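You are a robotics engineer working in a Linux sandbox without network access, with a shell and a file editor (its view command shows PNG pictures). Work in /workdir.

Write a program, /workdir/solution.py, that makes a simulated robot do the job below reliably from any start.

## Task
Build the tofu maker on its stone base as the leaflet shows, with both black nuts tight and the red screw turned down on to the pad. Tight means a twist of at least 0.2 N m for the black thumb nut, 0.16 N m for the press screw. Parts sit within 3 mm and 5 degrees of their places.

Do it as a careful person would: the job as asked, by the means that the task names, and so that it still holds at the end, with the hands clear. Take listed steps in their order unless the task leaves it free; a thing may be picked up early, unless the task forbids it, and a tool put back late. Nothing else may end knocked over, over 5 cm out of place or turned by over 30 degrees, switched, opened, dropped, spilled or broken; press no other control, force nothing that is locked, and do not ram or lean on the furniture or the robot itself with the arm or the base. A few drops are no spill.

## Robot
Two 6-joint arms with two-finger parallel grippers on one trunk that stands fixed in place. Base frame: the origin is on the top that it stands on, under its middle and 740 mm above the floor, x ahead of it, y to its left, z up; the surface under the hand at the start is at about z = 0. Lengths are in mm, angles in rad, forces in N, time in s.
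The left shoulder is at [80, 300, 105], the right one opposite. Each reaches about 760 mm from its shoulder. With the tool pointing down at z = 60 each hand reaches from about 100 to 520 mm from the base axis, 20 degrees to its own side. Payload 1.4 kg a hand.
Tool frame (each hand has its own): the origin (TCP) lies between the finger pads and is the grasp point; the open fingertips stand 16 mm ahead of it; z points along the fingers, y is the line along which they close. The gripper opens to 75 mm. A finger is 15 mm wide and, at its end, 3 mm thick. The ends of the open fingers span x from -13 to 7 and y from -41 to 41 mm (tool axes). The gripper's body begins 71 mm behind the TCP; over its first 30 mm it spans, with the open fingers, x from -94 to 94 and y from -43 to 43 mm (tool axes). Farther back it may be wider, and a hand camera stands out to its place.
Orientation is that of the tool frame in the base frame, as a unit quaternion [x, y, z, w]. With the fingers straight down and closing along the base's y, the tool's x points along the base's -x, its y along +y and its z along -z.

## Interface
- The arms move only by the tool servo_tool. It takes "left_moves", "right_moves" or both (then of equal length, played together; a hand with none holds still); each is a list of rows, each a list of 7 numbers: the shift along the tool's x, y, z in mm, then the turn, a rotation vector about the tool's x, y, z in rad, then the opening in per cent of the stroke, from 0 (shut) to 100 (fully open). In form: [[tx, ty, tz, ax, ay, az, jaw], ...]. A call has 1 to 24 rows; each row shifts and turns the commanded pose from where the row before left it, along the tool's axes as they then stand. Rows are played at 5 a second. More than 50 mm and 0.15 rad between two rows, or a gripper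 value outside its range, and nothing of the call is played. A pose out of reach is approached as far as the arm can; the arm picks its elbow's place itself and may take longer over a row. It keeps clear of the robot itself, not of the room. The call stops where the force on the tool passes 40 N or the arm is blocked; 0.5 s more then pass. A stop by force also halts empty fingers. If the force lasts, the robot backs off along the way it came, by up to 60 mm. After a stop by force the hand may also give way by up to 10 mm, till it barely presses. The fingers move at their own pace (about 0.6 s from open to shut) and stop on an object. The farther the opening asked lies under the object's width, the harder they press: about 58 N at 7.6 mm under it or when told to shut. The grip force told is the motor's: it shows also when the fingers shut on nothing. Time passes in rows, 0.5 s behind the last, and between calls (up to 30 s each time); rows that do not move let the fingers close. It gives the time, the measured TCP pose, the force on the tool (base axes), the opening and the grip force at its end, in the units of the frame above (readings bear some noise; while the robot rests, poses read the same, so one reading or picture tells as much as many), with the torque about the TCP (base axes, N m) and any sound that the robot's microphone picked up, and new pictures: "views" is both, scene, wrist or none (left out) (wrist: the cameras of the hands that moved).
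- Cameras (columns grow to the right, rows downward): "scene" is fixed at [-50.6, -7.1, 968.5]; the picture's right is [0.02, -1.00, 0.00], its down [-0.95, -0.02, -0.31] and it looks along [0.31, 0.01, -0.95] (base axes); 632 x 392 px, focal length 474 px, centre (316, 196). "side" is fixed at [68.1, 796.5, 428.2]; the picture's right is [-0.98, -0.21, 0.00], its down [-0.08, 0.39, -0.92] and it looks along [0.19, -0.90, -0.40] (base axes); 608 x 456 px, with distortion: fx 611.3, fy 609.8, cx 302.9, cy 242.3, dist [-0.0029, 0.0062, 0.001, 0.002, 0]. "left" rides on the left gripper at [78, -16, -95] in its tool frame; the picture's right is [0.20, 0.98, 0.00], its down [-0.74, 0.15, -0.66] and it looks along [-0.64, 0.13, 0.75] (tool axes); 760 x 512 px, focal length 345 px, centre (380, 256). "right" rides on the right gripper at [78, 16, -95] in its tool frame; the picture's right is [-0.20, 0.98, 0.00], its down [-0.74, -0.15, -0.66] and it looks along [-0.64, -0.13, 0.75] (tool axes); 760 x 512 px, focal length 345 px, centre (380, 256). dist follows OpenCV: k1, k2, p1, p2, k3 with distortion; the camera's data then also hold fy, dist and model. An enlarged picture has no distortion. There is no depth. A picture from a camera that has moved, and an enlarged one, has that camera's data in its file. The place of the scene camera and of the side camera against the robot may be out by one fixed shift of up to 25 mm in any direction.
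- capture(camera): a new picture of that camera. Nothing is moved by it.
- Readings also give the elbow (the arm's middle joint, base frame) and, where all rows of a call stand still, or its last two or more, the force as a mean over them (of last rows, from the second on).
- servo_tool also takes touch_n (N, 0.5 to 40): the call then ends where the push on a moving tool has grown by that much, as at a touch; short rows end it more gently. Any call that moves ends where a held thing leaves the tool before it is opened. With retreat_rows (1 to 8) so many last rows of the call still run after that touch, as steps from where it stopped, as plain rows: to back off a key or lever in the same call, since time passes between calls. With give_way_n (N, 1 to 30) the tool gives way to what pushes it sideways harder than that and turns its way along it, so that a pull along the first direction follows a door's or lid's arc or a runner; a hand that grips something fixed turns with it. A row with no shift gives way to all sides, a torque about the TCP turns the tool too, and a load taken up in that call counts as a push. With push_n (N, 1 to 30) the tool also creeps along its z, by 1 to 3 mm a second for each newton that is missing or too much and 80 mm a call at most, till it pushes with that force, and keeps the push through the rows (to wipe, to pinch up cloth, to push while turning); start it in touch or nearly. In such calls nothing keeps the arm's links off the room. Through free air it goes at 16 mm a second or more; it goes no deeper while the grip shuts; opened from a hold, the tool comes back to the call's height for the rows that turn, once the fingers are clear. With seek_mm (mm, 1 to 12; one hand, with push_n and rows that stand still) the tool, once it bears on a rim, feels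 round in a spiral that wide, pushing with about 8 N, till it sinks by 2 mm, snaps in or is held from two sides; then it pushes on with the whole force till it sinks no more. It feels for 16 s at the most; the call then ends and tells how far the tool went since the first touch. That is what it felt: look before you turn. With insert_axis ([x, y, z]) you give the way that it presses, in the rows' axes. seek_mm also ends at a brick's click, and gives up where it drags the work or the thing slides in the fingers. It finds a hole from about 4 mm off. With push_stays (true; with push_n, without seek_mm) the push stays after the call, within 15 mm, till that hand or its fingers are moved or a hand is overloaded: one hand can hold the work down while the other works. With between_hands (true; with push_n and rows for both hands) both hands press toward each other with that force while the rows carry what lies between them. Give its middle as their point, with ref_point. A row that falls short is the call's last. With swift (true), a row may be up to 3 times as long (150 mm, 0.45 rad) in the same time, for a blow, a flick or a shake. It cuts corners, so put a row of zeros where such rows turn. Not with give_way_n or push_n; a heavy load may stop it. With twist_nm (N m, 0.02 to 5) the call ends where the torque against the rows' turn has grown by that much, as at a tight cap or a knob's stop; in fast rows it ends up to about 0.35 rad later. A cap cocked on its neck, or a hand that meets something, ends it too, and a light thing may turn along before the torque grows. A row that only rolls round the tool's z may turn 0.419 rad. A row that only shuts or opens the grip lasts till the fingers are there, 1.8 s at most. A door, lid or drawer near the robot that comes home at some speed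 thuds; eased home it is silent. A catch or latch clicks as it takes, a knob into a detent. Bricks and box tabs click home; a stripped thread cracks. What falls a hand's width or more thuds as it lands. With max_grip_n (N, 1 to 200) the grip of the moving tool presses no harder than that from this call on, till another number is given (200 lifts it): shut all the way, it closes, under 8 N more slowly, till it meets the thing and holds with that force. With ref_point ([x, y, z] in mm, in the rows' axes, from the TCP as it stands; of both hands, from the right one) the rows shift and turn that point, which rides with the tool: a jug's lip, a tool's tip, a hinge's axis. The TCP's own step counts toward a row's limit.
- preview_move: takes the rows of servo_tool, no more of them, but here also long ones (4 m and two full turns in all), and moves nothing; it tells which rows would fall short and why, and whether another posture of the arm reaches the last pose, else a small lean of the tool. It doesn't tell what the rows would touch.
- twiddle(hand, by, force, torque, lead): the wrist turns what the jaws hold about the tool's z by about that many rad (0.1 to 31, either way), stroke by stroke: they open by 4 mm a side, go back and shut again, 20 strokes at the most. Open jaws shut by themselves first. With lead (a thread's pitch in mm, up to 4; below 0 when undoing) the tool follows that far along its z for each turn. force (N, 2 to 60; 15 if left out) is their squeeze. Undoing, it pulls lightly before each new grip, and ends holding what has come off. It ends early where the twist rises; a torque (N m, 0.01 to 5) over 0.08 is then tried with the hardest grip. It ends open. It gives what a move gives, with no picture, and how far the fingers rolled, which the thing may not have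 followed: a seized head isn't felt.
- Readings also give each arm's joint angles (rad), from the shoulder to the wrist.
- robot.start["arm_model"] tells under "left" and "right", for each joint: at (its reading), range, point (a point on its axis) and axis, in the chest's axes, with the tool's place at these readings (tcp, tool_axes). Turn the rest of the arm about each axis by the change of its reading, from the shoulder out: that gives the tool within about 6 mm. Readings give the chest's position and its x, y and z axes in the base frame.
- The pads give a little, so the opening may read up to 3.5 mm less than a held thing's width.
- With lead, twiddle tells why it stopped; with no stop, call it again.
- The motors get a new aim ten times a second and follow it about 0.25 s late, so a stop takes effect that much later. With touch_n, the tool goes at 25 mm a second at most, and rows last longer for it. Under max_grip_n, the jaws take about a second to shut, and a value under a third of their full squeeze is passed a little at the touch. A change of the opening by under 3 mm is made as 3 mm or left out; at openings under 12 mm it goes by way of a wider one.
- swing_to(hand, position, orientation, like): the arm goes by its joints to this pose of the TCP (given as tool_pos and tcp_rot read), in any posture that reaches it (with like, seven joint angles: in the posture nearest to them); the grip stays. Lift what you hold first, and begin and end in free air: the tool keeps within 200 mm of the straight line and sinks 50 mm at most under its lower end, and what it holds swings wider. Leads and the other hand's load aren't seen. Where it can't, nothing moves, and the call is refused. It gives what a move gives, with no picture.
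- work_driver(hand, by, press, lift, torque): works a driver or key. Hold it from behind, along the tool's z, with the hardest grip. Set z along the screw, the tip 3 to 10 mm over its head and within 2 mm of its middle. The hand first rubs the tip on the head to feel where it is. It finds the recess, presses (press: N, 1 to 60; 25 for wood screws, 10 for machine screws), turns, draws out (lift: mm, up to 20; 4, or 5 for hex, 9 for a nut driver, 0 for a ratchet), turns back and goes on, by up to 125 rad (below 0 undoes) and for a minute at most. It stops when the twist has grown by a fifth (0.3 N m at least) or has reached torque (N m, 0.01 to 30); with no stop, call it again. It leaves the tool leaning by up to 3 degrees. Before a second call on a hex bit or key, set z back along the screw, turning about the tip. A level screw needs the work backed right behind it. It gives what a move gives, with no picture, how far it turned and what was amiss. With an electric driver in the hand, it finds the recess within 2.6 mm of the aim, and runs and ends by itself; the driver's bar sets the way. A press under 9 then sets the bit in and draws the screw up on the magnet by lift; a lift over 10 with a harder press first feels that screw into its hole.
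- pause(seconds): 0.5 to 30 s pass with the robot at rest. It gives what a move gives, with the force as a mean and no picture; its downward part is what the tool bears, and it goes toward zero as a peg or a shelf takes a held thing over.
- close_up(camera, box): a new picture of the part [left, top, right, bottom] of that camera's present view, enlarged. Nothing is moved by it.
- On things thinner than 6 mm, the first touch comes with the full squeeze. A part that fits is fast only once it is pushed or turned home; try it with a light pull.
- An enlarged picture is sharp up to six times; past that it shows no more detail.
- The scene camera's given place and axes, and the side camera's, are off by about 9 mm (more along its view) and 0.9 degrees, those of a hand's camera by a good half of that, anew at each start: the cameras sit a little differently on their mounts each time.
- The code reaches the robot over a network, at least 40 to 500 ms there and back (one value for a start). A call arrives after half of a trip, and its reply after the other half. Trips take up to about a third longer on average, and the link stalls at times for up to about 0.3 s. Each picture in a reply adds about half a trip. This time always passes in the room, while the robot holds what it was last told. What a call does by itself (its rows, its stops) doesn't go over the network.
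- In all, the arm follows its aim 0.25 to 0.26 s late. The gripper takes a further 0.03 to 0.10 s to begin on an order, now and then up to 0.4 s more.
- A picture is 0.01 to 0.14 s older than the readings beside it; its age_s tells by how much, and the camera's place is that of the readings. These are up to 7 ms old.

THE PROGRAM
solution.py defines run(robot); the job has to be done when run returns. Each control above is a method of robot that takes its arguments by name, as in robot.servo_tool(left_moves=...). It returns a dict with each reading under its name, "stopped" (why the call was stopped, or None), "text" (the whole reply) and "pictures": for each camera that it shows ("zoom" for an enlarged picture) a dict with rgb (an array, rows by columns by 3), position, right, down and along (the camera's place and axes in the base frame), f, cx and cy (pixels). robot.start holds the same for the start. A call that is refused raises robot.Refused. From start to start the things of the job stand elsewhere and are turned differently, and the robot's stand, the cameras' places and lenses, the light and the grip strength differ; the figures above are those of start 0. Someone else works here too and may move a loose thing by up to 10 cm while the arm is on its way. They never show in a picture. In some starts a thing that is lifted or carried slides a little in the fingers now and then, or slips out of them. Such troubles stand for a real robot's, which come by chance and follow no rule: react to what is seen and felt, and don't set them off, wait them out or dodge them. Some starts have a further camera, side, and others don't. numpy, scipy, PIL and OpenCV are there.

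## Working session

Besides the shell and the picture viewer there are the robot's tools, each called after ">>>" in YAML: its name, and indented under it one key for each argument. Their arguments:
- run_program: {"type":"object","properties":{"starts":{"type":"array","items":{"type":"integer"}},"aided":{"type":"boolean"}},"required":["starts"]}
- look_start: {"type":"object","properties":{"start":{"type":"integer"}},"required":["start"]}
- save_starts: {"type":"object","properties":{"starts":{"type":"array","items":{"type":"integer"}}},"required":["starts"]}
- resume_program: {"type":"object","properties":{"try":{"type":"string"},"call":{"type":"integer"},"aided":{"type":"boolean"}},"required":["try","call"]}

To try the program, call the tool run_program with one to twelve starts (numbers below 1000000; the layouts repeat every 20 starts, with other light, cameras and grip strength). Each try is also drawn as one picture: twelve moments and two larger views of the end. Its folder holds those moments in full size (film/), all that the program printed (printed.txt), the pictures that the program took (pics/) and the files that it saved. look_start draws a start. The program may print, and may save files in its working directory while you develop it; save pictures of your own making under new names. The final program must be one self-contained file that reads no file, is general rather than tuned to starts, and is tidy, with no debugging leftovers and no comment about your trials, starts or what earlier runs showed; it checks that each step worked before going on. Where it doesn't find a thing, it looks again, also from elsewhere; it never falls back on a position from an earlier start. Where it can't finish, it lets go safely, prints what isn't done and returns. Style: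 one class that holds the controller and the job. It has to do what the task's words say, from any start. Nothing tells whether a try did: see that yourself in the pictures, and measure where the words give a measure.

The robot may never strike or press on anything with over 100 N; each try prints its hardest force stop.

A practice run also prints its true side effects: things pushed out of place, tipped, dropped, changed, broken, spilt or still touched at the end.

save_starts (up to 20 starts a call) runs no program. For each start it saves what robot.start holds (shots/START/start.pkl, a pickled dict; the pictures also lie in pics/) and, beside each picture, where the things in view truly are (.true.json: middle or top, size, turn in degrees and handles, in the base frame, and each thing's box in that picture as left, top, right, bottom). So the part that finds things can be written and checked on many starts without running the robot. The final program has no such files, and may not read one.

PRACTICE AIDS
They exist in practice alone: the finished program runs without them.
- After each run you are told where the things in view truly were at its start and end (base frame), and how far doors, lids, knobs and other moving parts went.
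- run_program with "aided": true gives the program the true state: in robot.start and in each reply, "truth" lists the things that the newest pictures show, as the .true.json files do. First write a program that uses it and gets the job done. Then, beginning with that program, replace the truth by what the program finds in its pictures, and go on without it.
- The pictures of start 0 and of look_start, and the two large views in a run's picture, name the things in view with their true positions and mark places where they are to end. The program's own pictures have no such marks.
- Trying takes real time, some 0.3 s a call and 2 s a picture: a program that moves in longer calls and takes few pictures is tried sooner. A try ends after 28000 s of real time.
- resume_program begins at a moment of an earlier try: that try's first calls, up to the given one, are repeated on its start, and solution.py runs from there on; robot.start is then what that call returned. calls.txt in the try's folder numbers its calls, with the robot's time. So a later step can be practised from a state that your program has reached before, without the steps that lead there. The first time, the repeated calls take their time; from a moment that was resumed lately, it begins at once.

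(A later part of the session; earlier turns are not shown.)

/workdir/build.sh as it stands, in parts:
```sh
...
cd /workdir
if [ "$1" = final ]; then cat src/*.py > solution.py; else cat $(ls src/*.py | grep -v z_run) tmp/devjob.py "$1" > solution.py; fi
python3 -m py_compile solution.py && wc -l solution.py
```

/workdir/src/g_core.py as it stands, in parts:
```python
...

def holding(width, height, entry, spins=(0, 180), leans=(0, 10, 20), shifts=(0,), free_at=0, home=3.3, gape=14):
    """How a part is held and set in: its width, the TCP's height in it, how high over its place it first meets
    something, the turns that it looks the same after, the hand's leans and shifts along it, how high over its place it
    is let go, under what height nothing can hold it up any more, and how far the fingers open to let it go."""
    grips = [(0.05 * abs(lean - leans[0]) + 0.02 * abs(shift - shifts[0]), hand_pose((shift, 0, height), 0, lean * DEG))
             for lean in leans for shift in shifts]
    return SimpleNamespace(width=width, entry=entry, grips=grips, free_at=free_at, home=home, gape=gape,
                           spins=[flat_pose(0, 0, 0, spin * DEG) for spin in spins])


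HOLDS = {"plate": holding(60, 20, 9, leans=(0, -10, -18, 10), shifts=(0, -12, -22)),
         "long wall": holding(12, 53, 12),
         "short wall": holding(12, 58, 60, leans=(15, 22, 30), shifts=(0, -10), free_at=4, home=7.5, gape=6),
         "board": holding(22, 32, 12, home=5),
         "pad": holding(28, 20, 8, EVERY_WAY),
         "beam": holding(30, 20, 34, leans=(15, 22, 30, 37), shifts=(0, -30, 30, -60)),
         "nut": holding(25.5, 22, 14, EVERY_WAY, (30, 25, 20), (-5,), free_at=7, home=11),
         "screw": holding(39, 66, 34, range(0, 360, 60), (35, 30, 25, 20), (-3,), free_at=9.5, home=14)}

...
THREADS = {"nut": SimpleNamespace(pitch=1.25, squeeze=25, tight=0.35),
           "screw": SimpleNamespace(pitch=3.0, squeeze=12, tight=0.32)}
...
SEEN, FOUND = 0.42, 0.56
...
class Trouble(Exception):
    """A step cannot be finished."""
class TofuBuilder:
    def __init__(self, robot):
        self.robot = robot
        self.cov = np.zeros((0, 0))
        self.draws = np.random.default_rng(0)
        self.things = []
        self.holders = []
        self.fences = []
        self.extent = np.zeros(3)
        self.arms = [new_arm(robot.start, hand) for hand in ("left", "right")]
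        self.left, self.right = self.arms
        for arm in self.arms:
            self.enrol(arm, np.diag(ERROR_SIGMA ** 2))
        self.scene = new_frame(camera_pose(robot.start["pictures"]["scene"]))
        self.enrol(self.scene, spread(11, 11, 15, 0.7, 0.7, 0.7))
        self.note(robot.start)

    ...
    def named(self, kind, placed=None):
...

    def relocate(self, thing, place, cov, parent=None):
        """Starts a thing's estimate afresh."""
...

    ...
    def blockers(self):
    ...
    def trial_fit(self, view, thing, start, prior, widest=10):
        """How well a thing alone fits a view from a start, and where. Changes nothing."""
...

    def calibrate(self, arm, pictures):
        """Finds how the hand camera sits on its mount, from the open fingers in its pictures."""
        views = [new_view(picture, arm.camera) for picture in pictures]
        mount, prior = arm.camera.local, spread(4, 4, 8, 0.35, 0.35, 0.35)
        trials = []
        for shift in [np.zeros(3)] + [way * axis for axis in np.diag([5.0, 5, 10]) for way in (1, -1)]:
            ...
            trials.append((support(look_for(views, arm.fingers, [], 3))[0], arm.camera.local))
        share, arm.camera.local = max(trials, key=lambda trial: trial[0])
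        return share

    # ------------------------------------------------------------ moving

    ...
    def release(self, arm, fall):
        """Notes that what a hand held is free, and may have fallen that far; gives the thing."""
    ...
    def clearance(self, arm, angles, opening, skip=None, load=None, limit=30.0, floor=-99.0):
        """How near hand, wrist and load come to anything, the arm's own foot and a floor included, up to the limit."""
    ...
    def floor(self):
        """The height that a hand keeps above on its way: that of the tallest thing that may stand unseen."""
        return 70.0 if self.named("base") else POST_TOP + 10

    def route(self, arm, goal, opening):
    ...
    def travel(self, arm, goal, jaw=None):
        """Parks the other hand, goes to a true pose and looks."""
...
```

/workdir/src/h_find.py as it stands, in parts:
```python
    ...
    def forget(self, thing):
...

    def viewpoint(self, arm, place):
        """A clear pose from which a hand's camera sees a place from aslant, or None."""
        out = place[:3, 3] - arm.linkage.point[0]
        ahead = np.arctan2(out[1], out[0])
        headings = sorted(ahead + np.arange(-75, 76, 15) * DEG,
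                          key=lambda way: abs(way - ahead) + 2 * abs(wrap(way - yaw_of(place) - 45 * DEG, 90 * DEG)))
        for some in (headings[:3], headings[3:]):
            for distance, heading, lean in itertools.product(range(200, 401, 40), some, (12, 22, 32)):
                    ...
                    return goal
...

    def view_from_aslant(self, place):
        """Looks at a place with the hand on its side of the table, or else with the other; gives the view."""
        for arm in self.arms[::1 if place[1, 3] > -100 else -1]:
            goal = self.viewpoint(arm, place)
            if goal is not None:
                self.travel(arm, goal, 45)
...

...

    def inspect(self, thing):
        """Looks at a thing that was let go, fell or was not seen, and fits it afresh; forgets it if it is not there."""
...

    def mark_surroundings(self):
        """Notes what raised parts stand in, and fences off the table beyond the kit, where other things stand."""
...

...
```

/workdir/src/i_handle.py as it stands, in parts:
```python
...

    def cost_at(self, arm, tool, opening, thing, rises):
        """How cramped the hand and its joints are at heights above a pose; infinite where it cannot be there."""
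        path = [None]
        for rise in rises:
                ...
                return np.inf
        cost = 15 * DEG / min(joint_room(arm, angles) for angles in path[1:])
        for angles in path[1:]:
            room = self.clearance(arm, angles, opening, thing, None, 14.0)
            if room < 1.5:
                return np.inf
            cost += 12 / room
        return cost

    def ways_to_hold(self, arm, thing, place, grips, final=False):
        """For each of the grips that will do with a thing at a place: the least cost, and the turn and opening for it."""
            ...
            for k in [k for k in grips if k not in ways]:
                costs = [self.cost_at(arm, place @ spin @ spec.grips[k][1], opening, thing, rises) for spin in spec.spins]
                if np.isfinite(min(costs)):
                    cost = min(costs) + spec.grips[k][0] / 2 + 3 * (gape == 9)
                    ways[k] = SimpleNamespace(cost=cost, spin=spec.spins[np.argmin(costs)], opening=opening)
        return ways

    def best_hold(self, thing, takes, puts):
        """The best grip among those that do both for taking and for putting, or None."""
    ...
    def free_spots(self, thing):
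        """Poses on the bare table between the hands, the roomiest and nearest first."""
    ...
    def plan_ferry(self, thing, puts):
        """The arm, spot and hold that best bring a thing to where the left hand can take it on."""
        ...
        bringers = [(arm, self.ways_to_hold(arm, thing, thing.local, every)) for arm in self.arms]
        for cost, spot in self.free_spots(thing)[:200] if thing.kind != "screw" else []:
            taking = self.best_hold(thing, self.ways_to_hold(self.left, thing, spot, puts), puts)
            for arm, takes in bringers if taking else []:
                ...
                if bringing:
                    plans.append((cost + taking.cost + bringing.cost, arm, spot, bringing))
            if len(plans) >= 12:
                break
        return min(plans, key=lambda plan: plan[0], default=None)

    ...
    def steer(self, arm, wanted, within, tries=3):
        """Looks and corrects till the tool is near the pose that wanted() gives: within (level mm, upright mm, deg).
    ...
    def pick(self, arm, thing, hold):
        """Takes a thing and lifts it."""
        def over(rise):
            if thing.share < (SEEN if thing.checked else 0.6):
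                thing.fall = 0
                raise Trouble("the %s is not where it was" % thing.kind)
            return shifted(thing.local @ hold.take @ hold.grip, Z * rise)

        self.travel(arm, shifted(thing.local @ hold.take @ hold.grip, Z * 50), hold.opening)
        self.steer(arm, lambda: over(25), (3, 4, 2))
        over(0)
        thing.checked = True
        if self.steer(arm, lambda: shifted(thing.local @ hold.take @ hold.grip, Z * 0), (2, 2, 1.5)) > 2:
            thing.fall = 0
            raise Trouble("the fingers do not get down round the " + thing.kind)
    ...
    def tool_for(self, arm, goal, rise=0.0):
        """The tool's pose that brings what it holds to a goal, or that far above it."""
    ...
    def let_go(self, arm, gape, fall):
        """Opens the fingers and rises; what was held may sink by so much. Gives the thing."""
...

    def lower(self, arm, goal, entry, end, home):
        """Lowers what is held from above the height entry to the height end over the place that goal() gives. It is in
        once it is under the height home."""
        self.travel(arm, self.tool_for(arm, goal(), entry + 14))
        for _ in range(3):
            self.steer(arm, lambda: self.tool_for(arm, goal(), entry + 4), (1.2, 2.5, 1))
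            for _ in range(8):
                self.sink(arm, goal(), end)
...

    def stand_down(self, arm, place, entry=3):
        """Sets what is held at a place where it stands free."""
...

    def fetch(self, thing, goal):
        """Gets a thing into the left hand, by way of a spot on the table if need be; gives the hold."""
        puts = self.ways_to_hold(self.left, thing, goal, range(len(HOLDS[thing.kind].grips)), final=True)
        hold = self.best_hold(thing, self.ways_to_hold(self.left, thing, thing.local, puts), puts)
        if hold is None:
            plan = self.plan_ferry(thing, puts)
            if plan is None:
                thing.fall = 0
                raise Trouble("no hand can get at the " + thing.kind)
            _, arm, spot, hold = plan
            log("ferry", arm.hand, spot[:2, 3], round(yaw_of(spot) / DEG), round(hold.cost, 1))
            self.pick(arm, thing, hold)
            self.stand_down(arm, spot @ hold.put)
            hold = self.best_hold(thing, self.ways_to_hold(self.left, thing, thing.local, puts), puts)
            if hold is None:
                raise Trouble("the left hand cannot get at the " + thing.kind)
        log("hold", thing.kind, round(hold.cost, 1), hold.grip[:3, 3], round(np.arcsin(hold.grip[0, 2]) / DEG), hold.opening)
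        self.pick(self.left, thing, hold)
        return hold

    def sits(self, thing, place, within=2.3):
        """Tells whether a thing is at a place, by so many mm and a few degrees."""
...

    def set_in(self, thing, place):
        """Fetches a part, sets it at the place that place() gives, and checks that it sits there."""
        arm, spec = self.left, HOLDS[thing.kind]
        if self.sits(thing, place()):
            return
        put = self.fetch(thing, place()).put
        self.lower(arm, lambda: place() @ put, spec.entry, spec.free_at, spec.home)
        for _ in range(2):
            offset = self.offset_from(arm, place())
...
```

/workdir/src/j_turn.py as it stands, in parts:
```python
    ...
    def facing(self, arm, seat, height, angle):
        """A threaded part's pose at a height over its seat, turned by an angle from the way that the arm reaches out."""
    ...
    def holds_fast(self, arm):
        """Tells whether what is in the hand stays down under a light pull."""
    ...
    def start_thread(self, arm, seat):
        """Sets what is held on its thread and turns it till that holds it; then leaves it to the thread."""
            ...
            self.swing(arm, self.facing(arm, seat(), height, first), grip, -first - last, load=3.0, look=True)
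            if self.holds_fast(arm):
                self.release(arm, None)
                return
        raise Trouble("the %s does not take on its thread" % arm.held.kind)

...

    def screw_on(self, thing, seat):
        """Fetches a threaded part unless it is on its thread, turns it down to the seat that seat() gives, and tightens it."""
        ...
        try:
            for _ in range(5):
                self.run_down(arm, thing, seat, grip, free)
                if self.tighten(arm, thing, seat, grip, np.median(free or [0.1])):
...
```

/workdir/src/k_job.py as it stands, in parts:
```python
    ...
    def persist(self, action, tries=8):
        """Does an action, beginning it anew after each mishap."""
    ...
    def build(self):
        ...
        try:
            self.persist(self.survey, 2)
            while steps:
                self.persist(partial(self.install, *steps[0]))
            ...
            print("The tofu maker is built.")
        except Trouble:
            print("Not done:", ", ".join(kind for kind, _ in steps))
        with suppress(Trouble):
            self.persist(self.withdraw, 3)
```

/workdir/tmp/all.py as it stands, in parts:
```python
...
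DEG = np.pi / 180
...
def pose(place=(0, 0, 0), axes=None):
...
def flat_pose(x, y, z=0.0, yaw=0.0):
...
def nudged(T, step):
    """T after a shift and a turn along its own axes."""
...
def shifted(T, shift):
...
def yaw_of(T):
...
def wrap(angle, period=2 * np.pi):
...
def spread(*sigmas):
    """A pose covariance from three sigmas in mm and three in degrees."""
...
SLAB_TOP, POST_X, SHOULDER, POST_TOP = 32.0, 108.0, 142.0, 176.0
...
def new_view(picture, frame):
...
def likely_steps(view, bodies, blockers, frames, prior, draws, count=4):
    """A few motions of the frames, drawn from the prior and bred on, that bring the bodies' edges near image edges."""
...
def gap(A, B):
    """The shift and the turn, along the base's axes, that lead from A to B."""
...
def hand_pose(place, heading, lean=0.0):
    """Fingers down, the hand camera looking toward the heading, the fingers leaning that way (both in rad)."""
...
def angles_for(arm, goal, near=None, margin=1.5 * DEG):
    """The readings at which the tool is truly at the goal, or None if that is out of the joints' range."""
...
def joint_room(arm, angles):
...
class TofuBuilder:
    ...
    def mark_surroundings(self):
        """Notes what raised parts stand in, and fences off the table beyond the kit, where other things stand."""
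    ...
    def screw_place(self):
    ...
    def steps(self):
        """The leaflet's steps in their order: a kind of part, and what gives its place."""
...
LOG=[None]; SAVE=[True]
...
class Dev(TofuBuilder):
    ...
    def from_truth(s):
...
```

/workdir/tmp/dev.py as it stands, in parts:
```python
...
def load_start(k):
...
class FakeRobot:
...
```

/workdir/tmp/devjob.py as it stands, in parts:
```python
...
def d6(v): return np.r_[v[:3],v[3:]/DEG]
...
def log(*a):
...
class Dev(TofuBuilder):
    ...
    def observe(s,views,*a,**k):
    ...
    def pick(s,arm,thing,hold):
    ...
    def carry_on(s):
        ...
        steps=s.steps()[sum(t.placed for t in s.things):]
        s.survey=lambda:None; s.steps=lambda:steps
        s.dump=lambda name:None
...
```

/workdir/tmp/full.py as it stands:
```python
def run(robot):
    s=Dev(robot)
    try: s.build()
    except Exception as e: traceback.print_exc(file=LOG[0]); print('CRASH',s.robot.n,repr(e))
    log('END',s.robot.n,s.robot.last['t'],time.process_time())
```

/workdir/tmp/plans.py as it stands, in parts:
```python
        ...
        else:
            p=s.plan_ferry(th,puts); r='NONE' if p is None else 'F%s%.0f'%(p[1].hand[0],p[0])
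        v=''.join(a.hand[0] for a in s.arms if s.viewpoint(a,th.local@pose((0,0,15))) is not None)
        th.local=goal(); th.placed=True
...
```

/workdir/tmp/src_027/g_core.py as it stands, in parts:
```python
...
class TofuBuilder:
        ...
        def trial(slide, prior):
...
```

View /workdir/tmp/a.png

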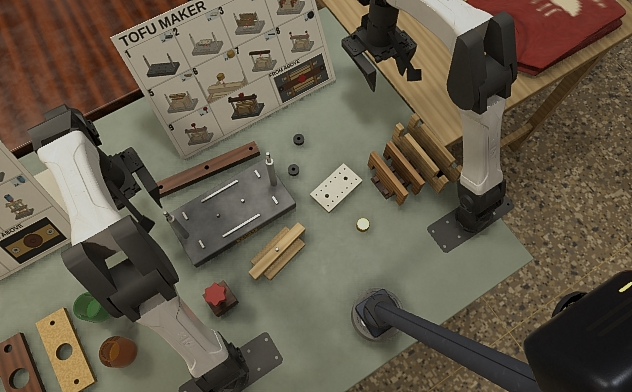

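```bash
cd /workdir && python3 - <<'EOF'
import re
def sub(f,a,b):
    t=open(f).read(); assert t.count(a)==1,(f,a,t.count(a)); open(f,'w').write(t.replace(a,b))
g='src/g_core.py'
sub(g,'leans=(0, 10, 20), shifts=(0,)','leans=(0, 10, 20, 35), shifts=(0,)')
sub(g,'leans=(0, -10, -18, 10), shifts','leans=(0, -10, -18, 10, 30), shifts')
sub(g,'EVERY_WAY, (30, 25, 20), (-5,)','EVERY_WAY, (30, 22, 40), (-5,)')
sub(g,'range(0, 360, 60), (35, 30, 25, 20), (-3,)','range(0, 360, 60), (35, 28, 21, 43), (-3,)')
sub(g,'''        """The height that a hand keeps above on its way: that of the tallest thing that may stand unseen."""
        return 70.0 if self.named("base") else POST_TOP + 10
''','''        """The height that a hand keeps above on its way: that of the tallest thing whose place may be unknown."""
        known = any(np.trace(self.cov[base.block, base.block][:2, :2]) < 8 ** 2 for base in self.named("base"))
        return 70.0 if known else POST_TOP + 8
''')
sub(g,'''    def calibrate(self, arm, pictures):
        """Finds how the hand camera sits on its mount, from the open fingers in its pictures."""
        views = [new_view(picture, arm.camera) for picture in pictures]
''','''    def calibrate(self, arm):
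        """Finds how the hand camera sits on its mount, from the open fingers in its first picture."""
        views = [new_view(self.robot.start["pictures"][arm.hand], arm.camera)]
''')
sub(g,'''        share, arm.camera.local = max(trials, key=lambda trial: trial[0])
        return share
''','''        share, arm.camera.local = max(trials, key=lambda trial: trial[0])
        if share < SEEN:
            raise Trouble("the %s camera does not show the fingers" % arm.hand)
''')
h='src/h_find.py'
sub(h,'''        for arm in self.arms:
            if self.calibrate(arm, [self.robot.start["pictures"][arm.hand]]) < SEEN:
                raise Trouble("the %s camera does not show the fingers" % arm.hand)
''','')
sub(h,'''    def viewpoint(self, arm, place):
        """A clear pose from which a hand's camera sees a place from aslant, or None."""
        out = place[:3, 3] - arm.linkage.point[0]
        ahead = np.arctan2(out[1], out[0])
        headings = sorted(ahead + np.arange(-75, 76, 15) * DEG,
                          key=lambda way: abs(way - ahead) + 2 * abs(wrap(way - yaw_of(place) - 45 * DEG, 90 * DEG)))
''','''    def viewpoint(self, arm, place, aside):
        """A clear pose from which a hand's camera sees a place from aslant and so many degrees aside, or None."""
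        out = place[:3, 3] - arm.linkage.point[0]
        ahead = np.arctan2(out[1], out[0])
        headings = sorted(ahead + np.arange(-75, 76, 15) * DEG, key=lambda way: abs(way - ahead - aside * DEG)
                          + 1.5 * abs(wrap(way - yaw_of(place) - 45 * DEG, 90 * DEG)))
''')
sub(h,'def view_from_aslant(self, place):','def view_from_aslant(self, place, aside=0):')
sub(h,'self.viewpoint(arm, place)\n','self.viewpoint(arm, place, aside)\n')
t=open(h).read(); a=t.index('    def inspect('); b=t.index('    def mark_surroundings')
t=t[:a]+'''    def refit(self, view, thing, fall):
        """The best fit of a thing in a view, anywhere near its last place or up to so far under it."""
        top = thing.local
        starts = [shifted(top, -Z * depth) for depth in np.linspace(0, fall, int(abs(fall) / 5) + 1)]
        trials = [self.trial_fit(view, thing, start, spread(2, 2, 2, 1.5, 1.5, 2), 6) for start in starts]
        if max(trial.share for trial in trials) < 0.68:
            for start in starts[::-2]:
                thing.local = start
                for step in likely_steps(view, [thing], self.blockers(), [thing], spread(8, 8, 3, 4, 3, 6), self.draws, 3):
                    trials.append(self.trial_fit(view, thing, nudged(start, step), spread(3, 3, 3, 3, 3, 3), 5))
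        thing.local = top
        best = max(trials, key=lambda trial: np.sqrt(trial.amount) * (trial.share - 0.35))
        log("INSPECT", thing.kind, "%.2f %.0f" % (best.share, best.amount), d6(gap(top, best.place)), [round(float(t.share), 2) for t in trials])
        return best

    def inspect(self, thing):
        """Looks at a thing that was let go, fell or was not seen, and fits it afresh; forgets it if it is not there."""
        fall = min(thing.fall, thing.local[2, 3])
        for aside in (0, -60, 60):
            view = self.view_from_aslant(thing.local @ pose(thing.shape.ball[0] * (0, 0, 0.7) - Z * fall / 2), aside)
            best = self.refit(view, thing, fall)
            if best.share > FOUND - 0.06 * (fall < 15):
                self.relocate(thing, best.place, spread(4, 4, 4, 3, 3, 3))
                thing.fall, thing.misses, thing.checked = None, 0, True
                self.observe([view], 3)
                return
        self.forget(thing)

    def confirm(self, thing, share):
        """Makes sure that the newest picture shows a thing where it is believed to be."""
        if thing.share < share:
            thing.fall = 0
            raise Trouble("the %s is not seen where it was" % thing.kind)

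'''+t[b:]
open(h,'w').write(t)

i='src/i_handle.py'
sub(i,'''        def over(rise):
            if thing.share < (SEEN if thing.checked else 0.6):
                thing.fall = 0
                raise Trouble("the %s is not where it was" % thing.kind)
            return shifted(thing.local @ hold.take @ hold.grip, Z * rise)

        self.travel(arm, shifted(thing.local @ hold.take @ hold.grip, Z * 50), hold.opening)
        self.steer(arm, lambda: over(25), (3, 4, 2))
        over(0)
        thing.checked = True
        if self.steer(arm, lambda: shifted(thing.local @ hold.take @ hold.grip, Z * 0), (2, 2, 1.5)) > 2:
''','''        def over(rise):
            return shifted(thing.local @ hold.take @ hold.grip, Z * rise)

        self.travel(arm, over(50), hold.opening)
        self.confirm(thing, SEEN if thing.checked else FOUND)
        self.steer(arm, partial(over, 25), (3, 4, 2))
        self.confirm(thing, SEEN if thing.checked else FOUND)
        if self.steer(arm, partial(over, 0), (2, 2, 1.5)) > 2:
''')
sub(i,'''    def lower(self, arm, goal, entry, end, home):
        """Lowers what is held from above the height entry to the height end over the place that goal() gives. It is in
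        once it is under the height home."""
        self.travel(arm, self.tool_for(arm, goal(), entry + 14))
''','''    def lower(self, arm, goal, entry, end, home):
        """Lowers what is held from above the height entry to the height end over the place that goal() gives. It is in
        once it is under the height home."""
        self.travel(arm, self.tool_for(arm, goal(), entry + 14))
        if SLAB_TOP - 5 < goal()[2, 3] < SLAB_TOP + 5:
            self.confirm(self.named("base")[0], 0.3)
''')
t=open(i).read(); a=t.index('    def fetch('); b=t.index('    def sits(')
t=t[:a]+'''    def fetch(self, thing, goal):
        """Takes a thing with a hand that can set it at a goal; gives the arm and the hold. The left hand does that
        unless it cannot, by way of a spot on the table if need be."""
        for arm in self.arms:
            puts = self.ways_to_hold(arm, thing, goal, range(len(HOLDS[thing.kind].grips)), final=True)
            hold = self.best_hold(thing, self.ways_to_hold(arm, thing, thing.local, puts), puts)
            ferry = self.plan_ferry(thing, puts) if hold is None and arm is self.left and thing.kind != "screw" else None
            if ferry:
                log("ferry", ferry.arm.hand, ferry.spot[:2, 3], round(yaw_of(ferry.spot) / DEG), round(ferry.cost, 1))
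                self.pick(ferry.arm, thing, ferry.hold)
                self.stand_down(ferry.arm, ferry.spot @ ferry.hold.put)
                hold = self.best_hold(thing, self.ways_to_hold(arm, thing, thing.local, puts), puts)
            if hold:
                log("hold", thing.kind, round(hold.cost, 1), hold.grip[:3, 3], round(np.arcsin(hold.grip[0, 2]) / DEG), hold.opening)
                self.pick(arm, thing, hold)
                return arm, hold
        thing.fall = 0
        raise Trouble("no hand can get at the " + thing.kind)

'''+t[b:]
open(i,'w').write(t)
sub(i,'''        for cost, spot in self.free_spots(thing)[:200] if thing.kind != "screw" else []:
''','''        bringers = [(arm, takes) for arm, takes in bringers if takes]
        for cost, spot in self.free_spots(thing)[:200] if bringers and puts else []:
''')
sub(i,'''                    plans.append((cost + taking.cost + bringing.cost, arm, spot, bringing))
''','''                    plans.append(SimpleNamespace(cost=cost + taking.cost + bringing.cost, arm=arm, spot=spot, hold=bringing))
''')
sub(i,'key=lambda plan: plan[0], default=None)','key=lambda plan: plan.cost, default=None)')
sub(i,'''        arm, spec = self.left, HOLDS[thing.kind]
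        if self.sits(thing, place()):
            return
        put = self.fetch(thing, place()).put
''','''        if self.sits(thing, place()):
            return
        arm, hold = self.fetch(thing, place())
        spec, put = HOLDS[thing.kind], hold.put
''')
sub(i,'''    def cost_at(self, arm, tool, opening, thing, rises):
        """How cramped the hand and its joints are at heights above a pose; infinite where it cannot be there."""
''','''    def cost_at(self, arm, tool, opening, thing, rises, bound):
        """How cramped the hand and its joints are at heights above a pose; infinite where that passes a bound."""
''')
sub(i,'''        cost = 15 * DEG / min(joint_room(arm, angles) for angles in path[1:])
        for angles in path[1:]:
            room = self.clearance(arm, angles, opening, thing, None, 14.0)
            if room < 1.5:
                return np.inf
            cost += 12 / room
        return cost
''','''        cost = 15 * DEG / min(joint_room(arm, angles) for angles in path[1:])
        for angles in path[1:]:
            room = self.clearance(arm, angles, opening, thing, None, 14.0) if cost < bound else 0
            if room < 1.5:
                return np.inf
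            cost += 12 / room - 12 / 14
        return cost
''')
sub(i,'''                costs = [self.cost_at(arm, place @ spin @ spec.grips[k][1], opening, thing, rises) for spin in spec.spins]
                if np.isfinite(min(costs)):
                    cost = min(costs) + spec.grips[k][0] / 2 + 3 * (gape == 9)
                    ways[k] = SimpleNamespace(cost=cost, spin=spec.spins[np.argmin(costs)], opening=opening)
''','''                least, (awkward, grip) = np.inf, spec.grips[k]
                for spin in spec.spins:
                    cost = self.cost_at(arm, place @ spin @ grip, opening, thing, rises, least)
                    if cost < least:
                        least = cost
                        ways[k] = SimpleNamespace(cost=cost + awkward / 2 + 3 * (gape == 9), spin=spin, opening=opening)
''')

j='src/j_turn.py'
sub(j,'''            if self.holds_fast(arm):
                self.release(arm, None)
                return
''','''            if self.holds_fast(arm):
                return self.inspect(self.let_go(arm, spec.gape, 1))
''')
t=open(j).read(); a=t.index('    def screw_on('); b=t.index('        try:\n            for _ in range(5):')
t=t[:a]+'''    def on_thread(self, thing, seat):
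        offset = thing.local[:3, 3] - seat[:3, 3]
        return thing.fall is None and np.hypot(*offset[:2]) < 4 and -4 < offset[2] < HOLDS[thing.kind].home

    def screw_on(self, thing, seat):
        """Fetches a threaded part unless it is on its thread, turns it down to the seat that seat() gives, and tightens it."""
        arm, spec = self.left, HOLDS[thing.kind]
        grip, free = spec.grips[0][1], []
        if not self.on_thread(thing, seat()):
            self.start_thread(self.fetch(thing, self.facing(arm, seat(), 0, 0))[0], seat)
        if not self.on_thread(thing, seat()):
            raise Trouble("the %s is not on its thread" % thing.kind)
        height = thing.local[2, 3] - seat()[2, 3]
        angle = wrap(yaw_of(thing.local) - yaw_of(self.facing(arm, seat(), 0, 0)), 60 * DEG)
        self.relocate(thing, self.facing(arm, seat(), height, angle), spread(0.5, 0.5, 1, 0.1, 0.1, 3))
        self.travel(arm, self.facing(arm, seat(), height + 35, angle) @ grip, spec.width + 16)
        self.steer(arm, lambda: self.facing(arm, seat(), height + 20, angle) @ grip, (3, 4, 2))
        self.steer(arm, lambda: self.facing(arm, seat(), height, angle) @ grip, (2, 2, 2))
'''+t[b:]
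open(j,'w').write(t)
k='src/k_job.py'
sub(k,'''            self.persist(self.survey, 2)
''','''            for arm in self.arms:
                self.calibrate(arm)
            self.persist(self.survey, 3)
''')
sub(k,'''        except Trouble:
            print("Not done:", ", ".join(kind for kind, _ in steps))
''','''        except Trouble as trouble:
            print("Not done (%s): %s." % (trouble, ", ".join(kind for kind, _ in steps)))
''')
sub('tmp/devjob.py',"s.survey=lambda:None;","s.survey=lambda:None; s.calibrate=lambda a:None;")
sub('tmp/plans.py',"""        else:
            p=s.plan_ferry(th,puts); r='NONE' if p is None else 'F%s%.0f'%(p[1].hand[0],p[0])""","""        else:
            p=s.plan_ferry(th,puts) if kind!='screw' else None; r='NONE' if p is None else 'F%s%.0f'%(p.arm.hand[0],p.cost)
            if p is None:
                puts=s.ways_to_hold(s.right,th,G,range(len(HOLDS[kind].grips)),final=True); h=s.best_hold(th,s.ways_to_hold(s.right,th,th.local,puts),puts)
                if h: r='R'+lean(h)""")
t=open('tmp/plans.py').read().replace("pose((0,0,15)))","pose((0,0,15)),0)"); open('tmp/plans.py','w').write(t)
EOF
./build.sh tmp/full.py; cd tmp; export OMP_NUM_THREADS=1; (timeout 500 python3 plans.py 4 6 12 > d1.txt 2>&1 & timeout 500 python3 plans.py 14 16 10 > d2.txt 2>&1; wait); cat d1.txt d2.txt
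```

```text
2032 solution.py
4 P:13/0,0 L:Fr13 L:Fr8 S:Fr10(4s) S:Fr10(4s) Bd:3/0,0 Pd:3/20,0 Bm:7/30,0 N:2/30,-5 N:1/30,-5 Sc:R2/43,-3[r]
6 P:Fr15 L:Fr10(4s) L:Fr9 S:Fr10(6s) S:Fr10(4s) Bd:3/0,0 Pd:3/10,0 Bm:4/37,0 N:2/40,-5 N:1/30,-5 Sc:R2/43,-3[r]
12 P:9/0,0 L:Fr9 L:Fr7(4s) S:Fr9(4s) S:Fr9 Bd:3/0,0 Pd:4/20,0 Bm:6/37,0 N:1/30,-5 N:1/30,-5 Sc:NONE[r]
14 P:Fr13(5s) L:Fr13 L:Fr10 S:Fr10 S:Fr9(5s) Bd:3/10,0 Pd:3/20,0 Bm:5/37,0 N:Fr6(12s) N:1/30,-5 Sc:4/28,-3[r]
16 P:Fr14(7s) L:Fr14(4s) L:Fr8 S:Fr10 S:Fr10(4s) Bd:3/0,0 Pd:3/10,0 Bm:14/30,30 N:1/30,-5 N:1/30,-5 Sc:R2/43,-3[r]
10 P:9/0,0 L:Fr14(5s) L:Fr8(4s) S:Fr9(5s) S:Fr9(4s) Bd:3/0,0 Pd:3/10,0 Bm:19/30,0 N:1/30,-5 N:2/30,-5 Sc:1/35,-3
```

```bash
cd /workdir/tmp && export OMP_NUM_THREADS=1 && cat > x.py <<'EOF'
from dev import *
SAVE[0]=False; LOG[0]=open('/dev/null','w')
for k in (12,16,4):
    s=Dev(FakeRobot(load_start(k))); s.from_truth(); s.mark_surroundings(); th=s.named('screw')[0]; a=s.right
    for kind,goal in s.steps()[:-1]:
        t=s.named(kind,False)[0]; t.local=goal(); t.placed=True
    for lean in (35,43,48,55):
        for spin in range(0,360,60):
            T=th.local@flat_pose(0,0,0,spin*DEG)@hand_pose((-3,0,66),0,lean*DEG)
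            qs=[angles_for(a,shifted(T,Z*rise),None,0) for rise in (1,50,130)]
            if qs[0] is not None: print(k,lean,'h%d'%(wrap(yaw_of(th.local)+spin*DEG)/DEG),[None if q is None else np.round(q[1:4]/DEG) for q in qs],[None if q is None else round(s.clearance(a,q,57,th,None,30)) for q in qs])
        if k==12:
          out=[]
          for ang in (-60,-30,0,30,60):
            q=angles_for(a,s.facing(a,s.screw_place(),9,ang*DEG)@hand_pose((-3,0,66),0,lean*DEG),None,0); out.append(None if q is None else (round(joint_room(a,q)/DEG),round(s.clearance(a,q,57,th,None,30))))
          print('  at beam',out)
EOF
python3 x.py
```

```text
  at beam [None, None, (13, 22), None, None]
12 43 h86 [array([50., 54., 34.]), array([52., 38., 47.]), None] [19, 29, None]
  at beam [None, (26, 18), (37, 23), (26, 25), None]
12 48 h86 [array([45., 65., 22.]), array([44., 54., 34.]), None] [18, 25, None]
  at beam [None, (38, 19), (48, 22), (38, 17), None]
12 55 h27 [array([64., 29., 54.]), None, None] [-14, None, None]
12 55 h86 [array([40., 78.,  8.]), array([38., 70., 18.]), array([40., 47., 38.])] [19, 29, 30]
  at beam [None, (52, 22), (62, 26), (52, 6), None]
16 35 h98 [array([59., 33., 55.]), None, None] [19, None, None]
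16 43 h37 [array([57., 38., 52.]), None, None] [6, None, None]
16 43 h98 [array([46., 59., 34.]), array([48., 45., 46.]), None] [19, 30, None]
16 48 h37 [array([51., 52., 41.]), array([54., 35., 55.]), None] [0, 1, None]
16 48 h98 [array([42., 69., 23.]), array([42., 59., 34.]), None] [18, 30, None]
16 55 h37 [array([46., 65., 27.]), array([46., 54., 37.]), None] [-4, -4, None]
16 55 h98 [array([38., 81.,  9.]), array([36., 73., 19.]), array([38., 51., 38.])] [19, 30, 30]
4 35 h70 [array([49., 50., 46.]), array([55., 29., 62.]), None] [19, 28, None]
4 43 h70 [array([41., 69., 28.]), array([40., 58., 39.]), None] [19, 26, None]
4 43 h129 [array([60., 31., 63.]), None, None] [23, None, None]
4 48 h70 [array([37., 78., 17.]), array([35., 69., 28.]), array([40., 44., 49.])] [18, 22, 24]
4 48 h129 [array([54., 45., 52.]), None, None] [18, None, None]
4 55 h70 [array([33., 89.,  3.]), array([30., 82., 13.]), array([31., 63., 32.])] [19, 24, 24]
4 55 h129 [array([49., 58., 39.]), array([50., 45., 51.]), None] [15, 28, None]
```

```bash
cd /workdir && grep -h -B1 "^pull" runs/027_start*/log.txt | cut -c1-140 | head -30
python3 - <<'EOF'
def sub(f,a,b):
    t=open(f).read(); assert t.count(a)==1,(f,a,t.count(a)); open(f,'w').write(t.replace(a,b))
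sub('src/g_core.py','(35, 28, 21, 43)','(35, 28, 21, 43, 51)')
sub('src/i_handle.py','''            puts = self.ways_to_hold(arm, thing, goal, range(len(HOLDS[thing.kind].grips)), final=True)
''','''            place = self.facing(arm, goal, 0, 0) if thing.kind in THREADS else goal
            puts = self.ways_to_hold(arm, thing, place, range(len(HOLDS[thing.kind].grips)), final=True)
''')
sub('src/j_turn.py','self.fetch(thing, self.facing(arm, seat(), 0, 0))[0]','self.fetch(thing, seat())[0]')
sub('tmp/plans.py','puts=s.ways_to_hold(s.right,th,G,','puts=s.ways_to_hold(s.right,th,s.facing(s.right,G,0,0) if kind in THREADS else G,')
EOF
./build.sh tmp/full.py; cd tmp; export OMP_NUM_THREADS=1; (timeout 500 python3 plans.py 12 > d1.txt 2>&1 & timeout 500 python3 plans.py 4 > d2.txt 2>&1; wait); cat d1.txt d2.txt
```

```text
swing -105 None [ 0.1 -0.2 -0.4  0.1  0.3 -0.1] [-6.   3.1 -2.2] [0.05, -0.21, 0.07] 23.1 651.5
pull 0.5142809319039259 [-3.5  1.7 -3.4]
--
swing -115 None [ 0.2 -0.5 -0.9 -0.9  0.2  1. ] [-1.5 -1.1  3.2] [0.22, 0.26, 0.11] 23.1 937.5
pull 0.5488975565195346 [ 1.2 -0.3 -0.1]
--
swing -105 None [ 0.2 -1.6 -1.1 -0.8  0.3  0.4] [-3.9  1.  -1.3] [0.07, -0.11, 0.08] 38.4 1318.6
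pull 0.47567371247032497 [-1.1 -0.1 -0.9]
--
swing -115 None [-0.4  0.1 -0.4 -0.4  0.1  0.7] [-4.5  2.5 -0.4] [-0.05, -0.06, 0.07] 23.4 688.0
pull 0.5969581105199495 [ 2.8 -1.9  3.1]
--
swing -115 None [ 0.3 -0.2 -0.7 -0.4 -0.1  0.5] [-1.1 -0.8  3.6] [0.16, 0.18, 0.11] 23.0 979.6
pull 0.23763224595595034 [ 0.3 -0.4 -0.3]
--
swing -115 None [ 0.1 -0.4 -0.3 -0.2  0.4  0.2] [-1.5  0.2  1.5] [0.03, -0.12, 0.11] 23.5 607.0
pull 0.4473228341109632 [1.5 0.1 1.5]
--
swing -115 None [-0.1  0.1 -0.6 -0.9 -0.6  1.3] [-0.1 -0.4  3.6] [-0.03, 0.43, 0.13] 24.8 877.1
pull 0.24936600875903991 [2.8 0.8 1.9]
--
swing -105 None [ 0.2 -1.8 -1.  -0.1 -0.5 -0.6] [-4.2  0.2 -2.1] [0.09, -0.3, 0.1] 38.4 1175.9
pull 0.20741121286994257 [-1.5  0.7  0.2]
2033 solution.py
12 P:9/0,0 L:Fr9(4s) L:Fr7 S:Fr9 S:Fr9 Bd:3/0,0 Pd:4/20,0 Bm:6/37,0 N:1/30,-5 N:1/30,-5 Sc:R1/51,-3[r]
4 P:13/0,0 L:Fr13(4s) L:Fr8 S:Fr10(4s) S:Fr10(4s) Bd:3/0,0 Pd:3/20,0 Bm:7/30,0 N:2/30,-5 N:1/30,-5 Sc:R1/43,-3[r]
```

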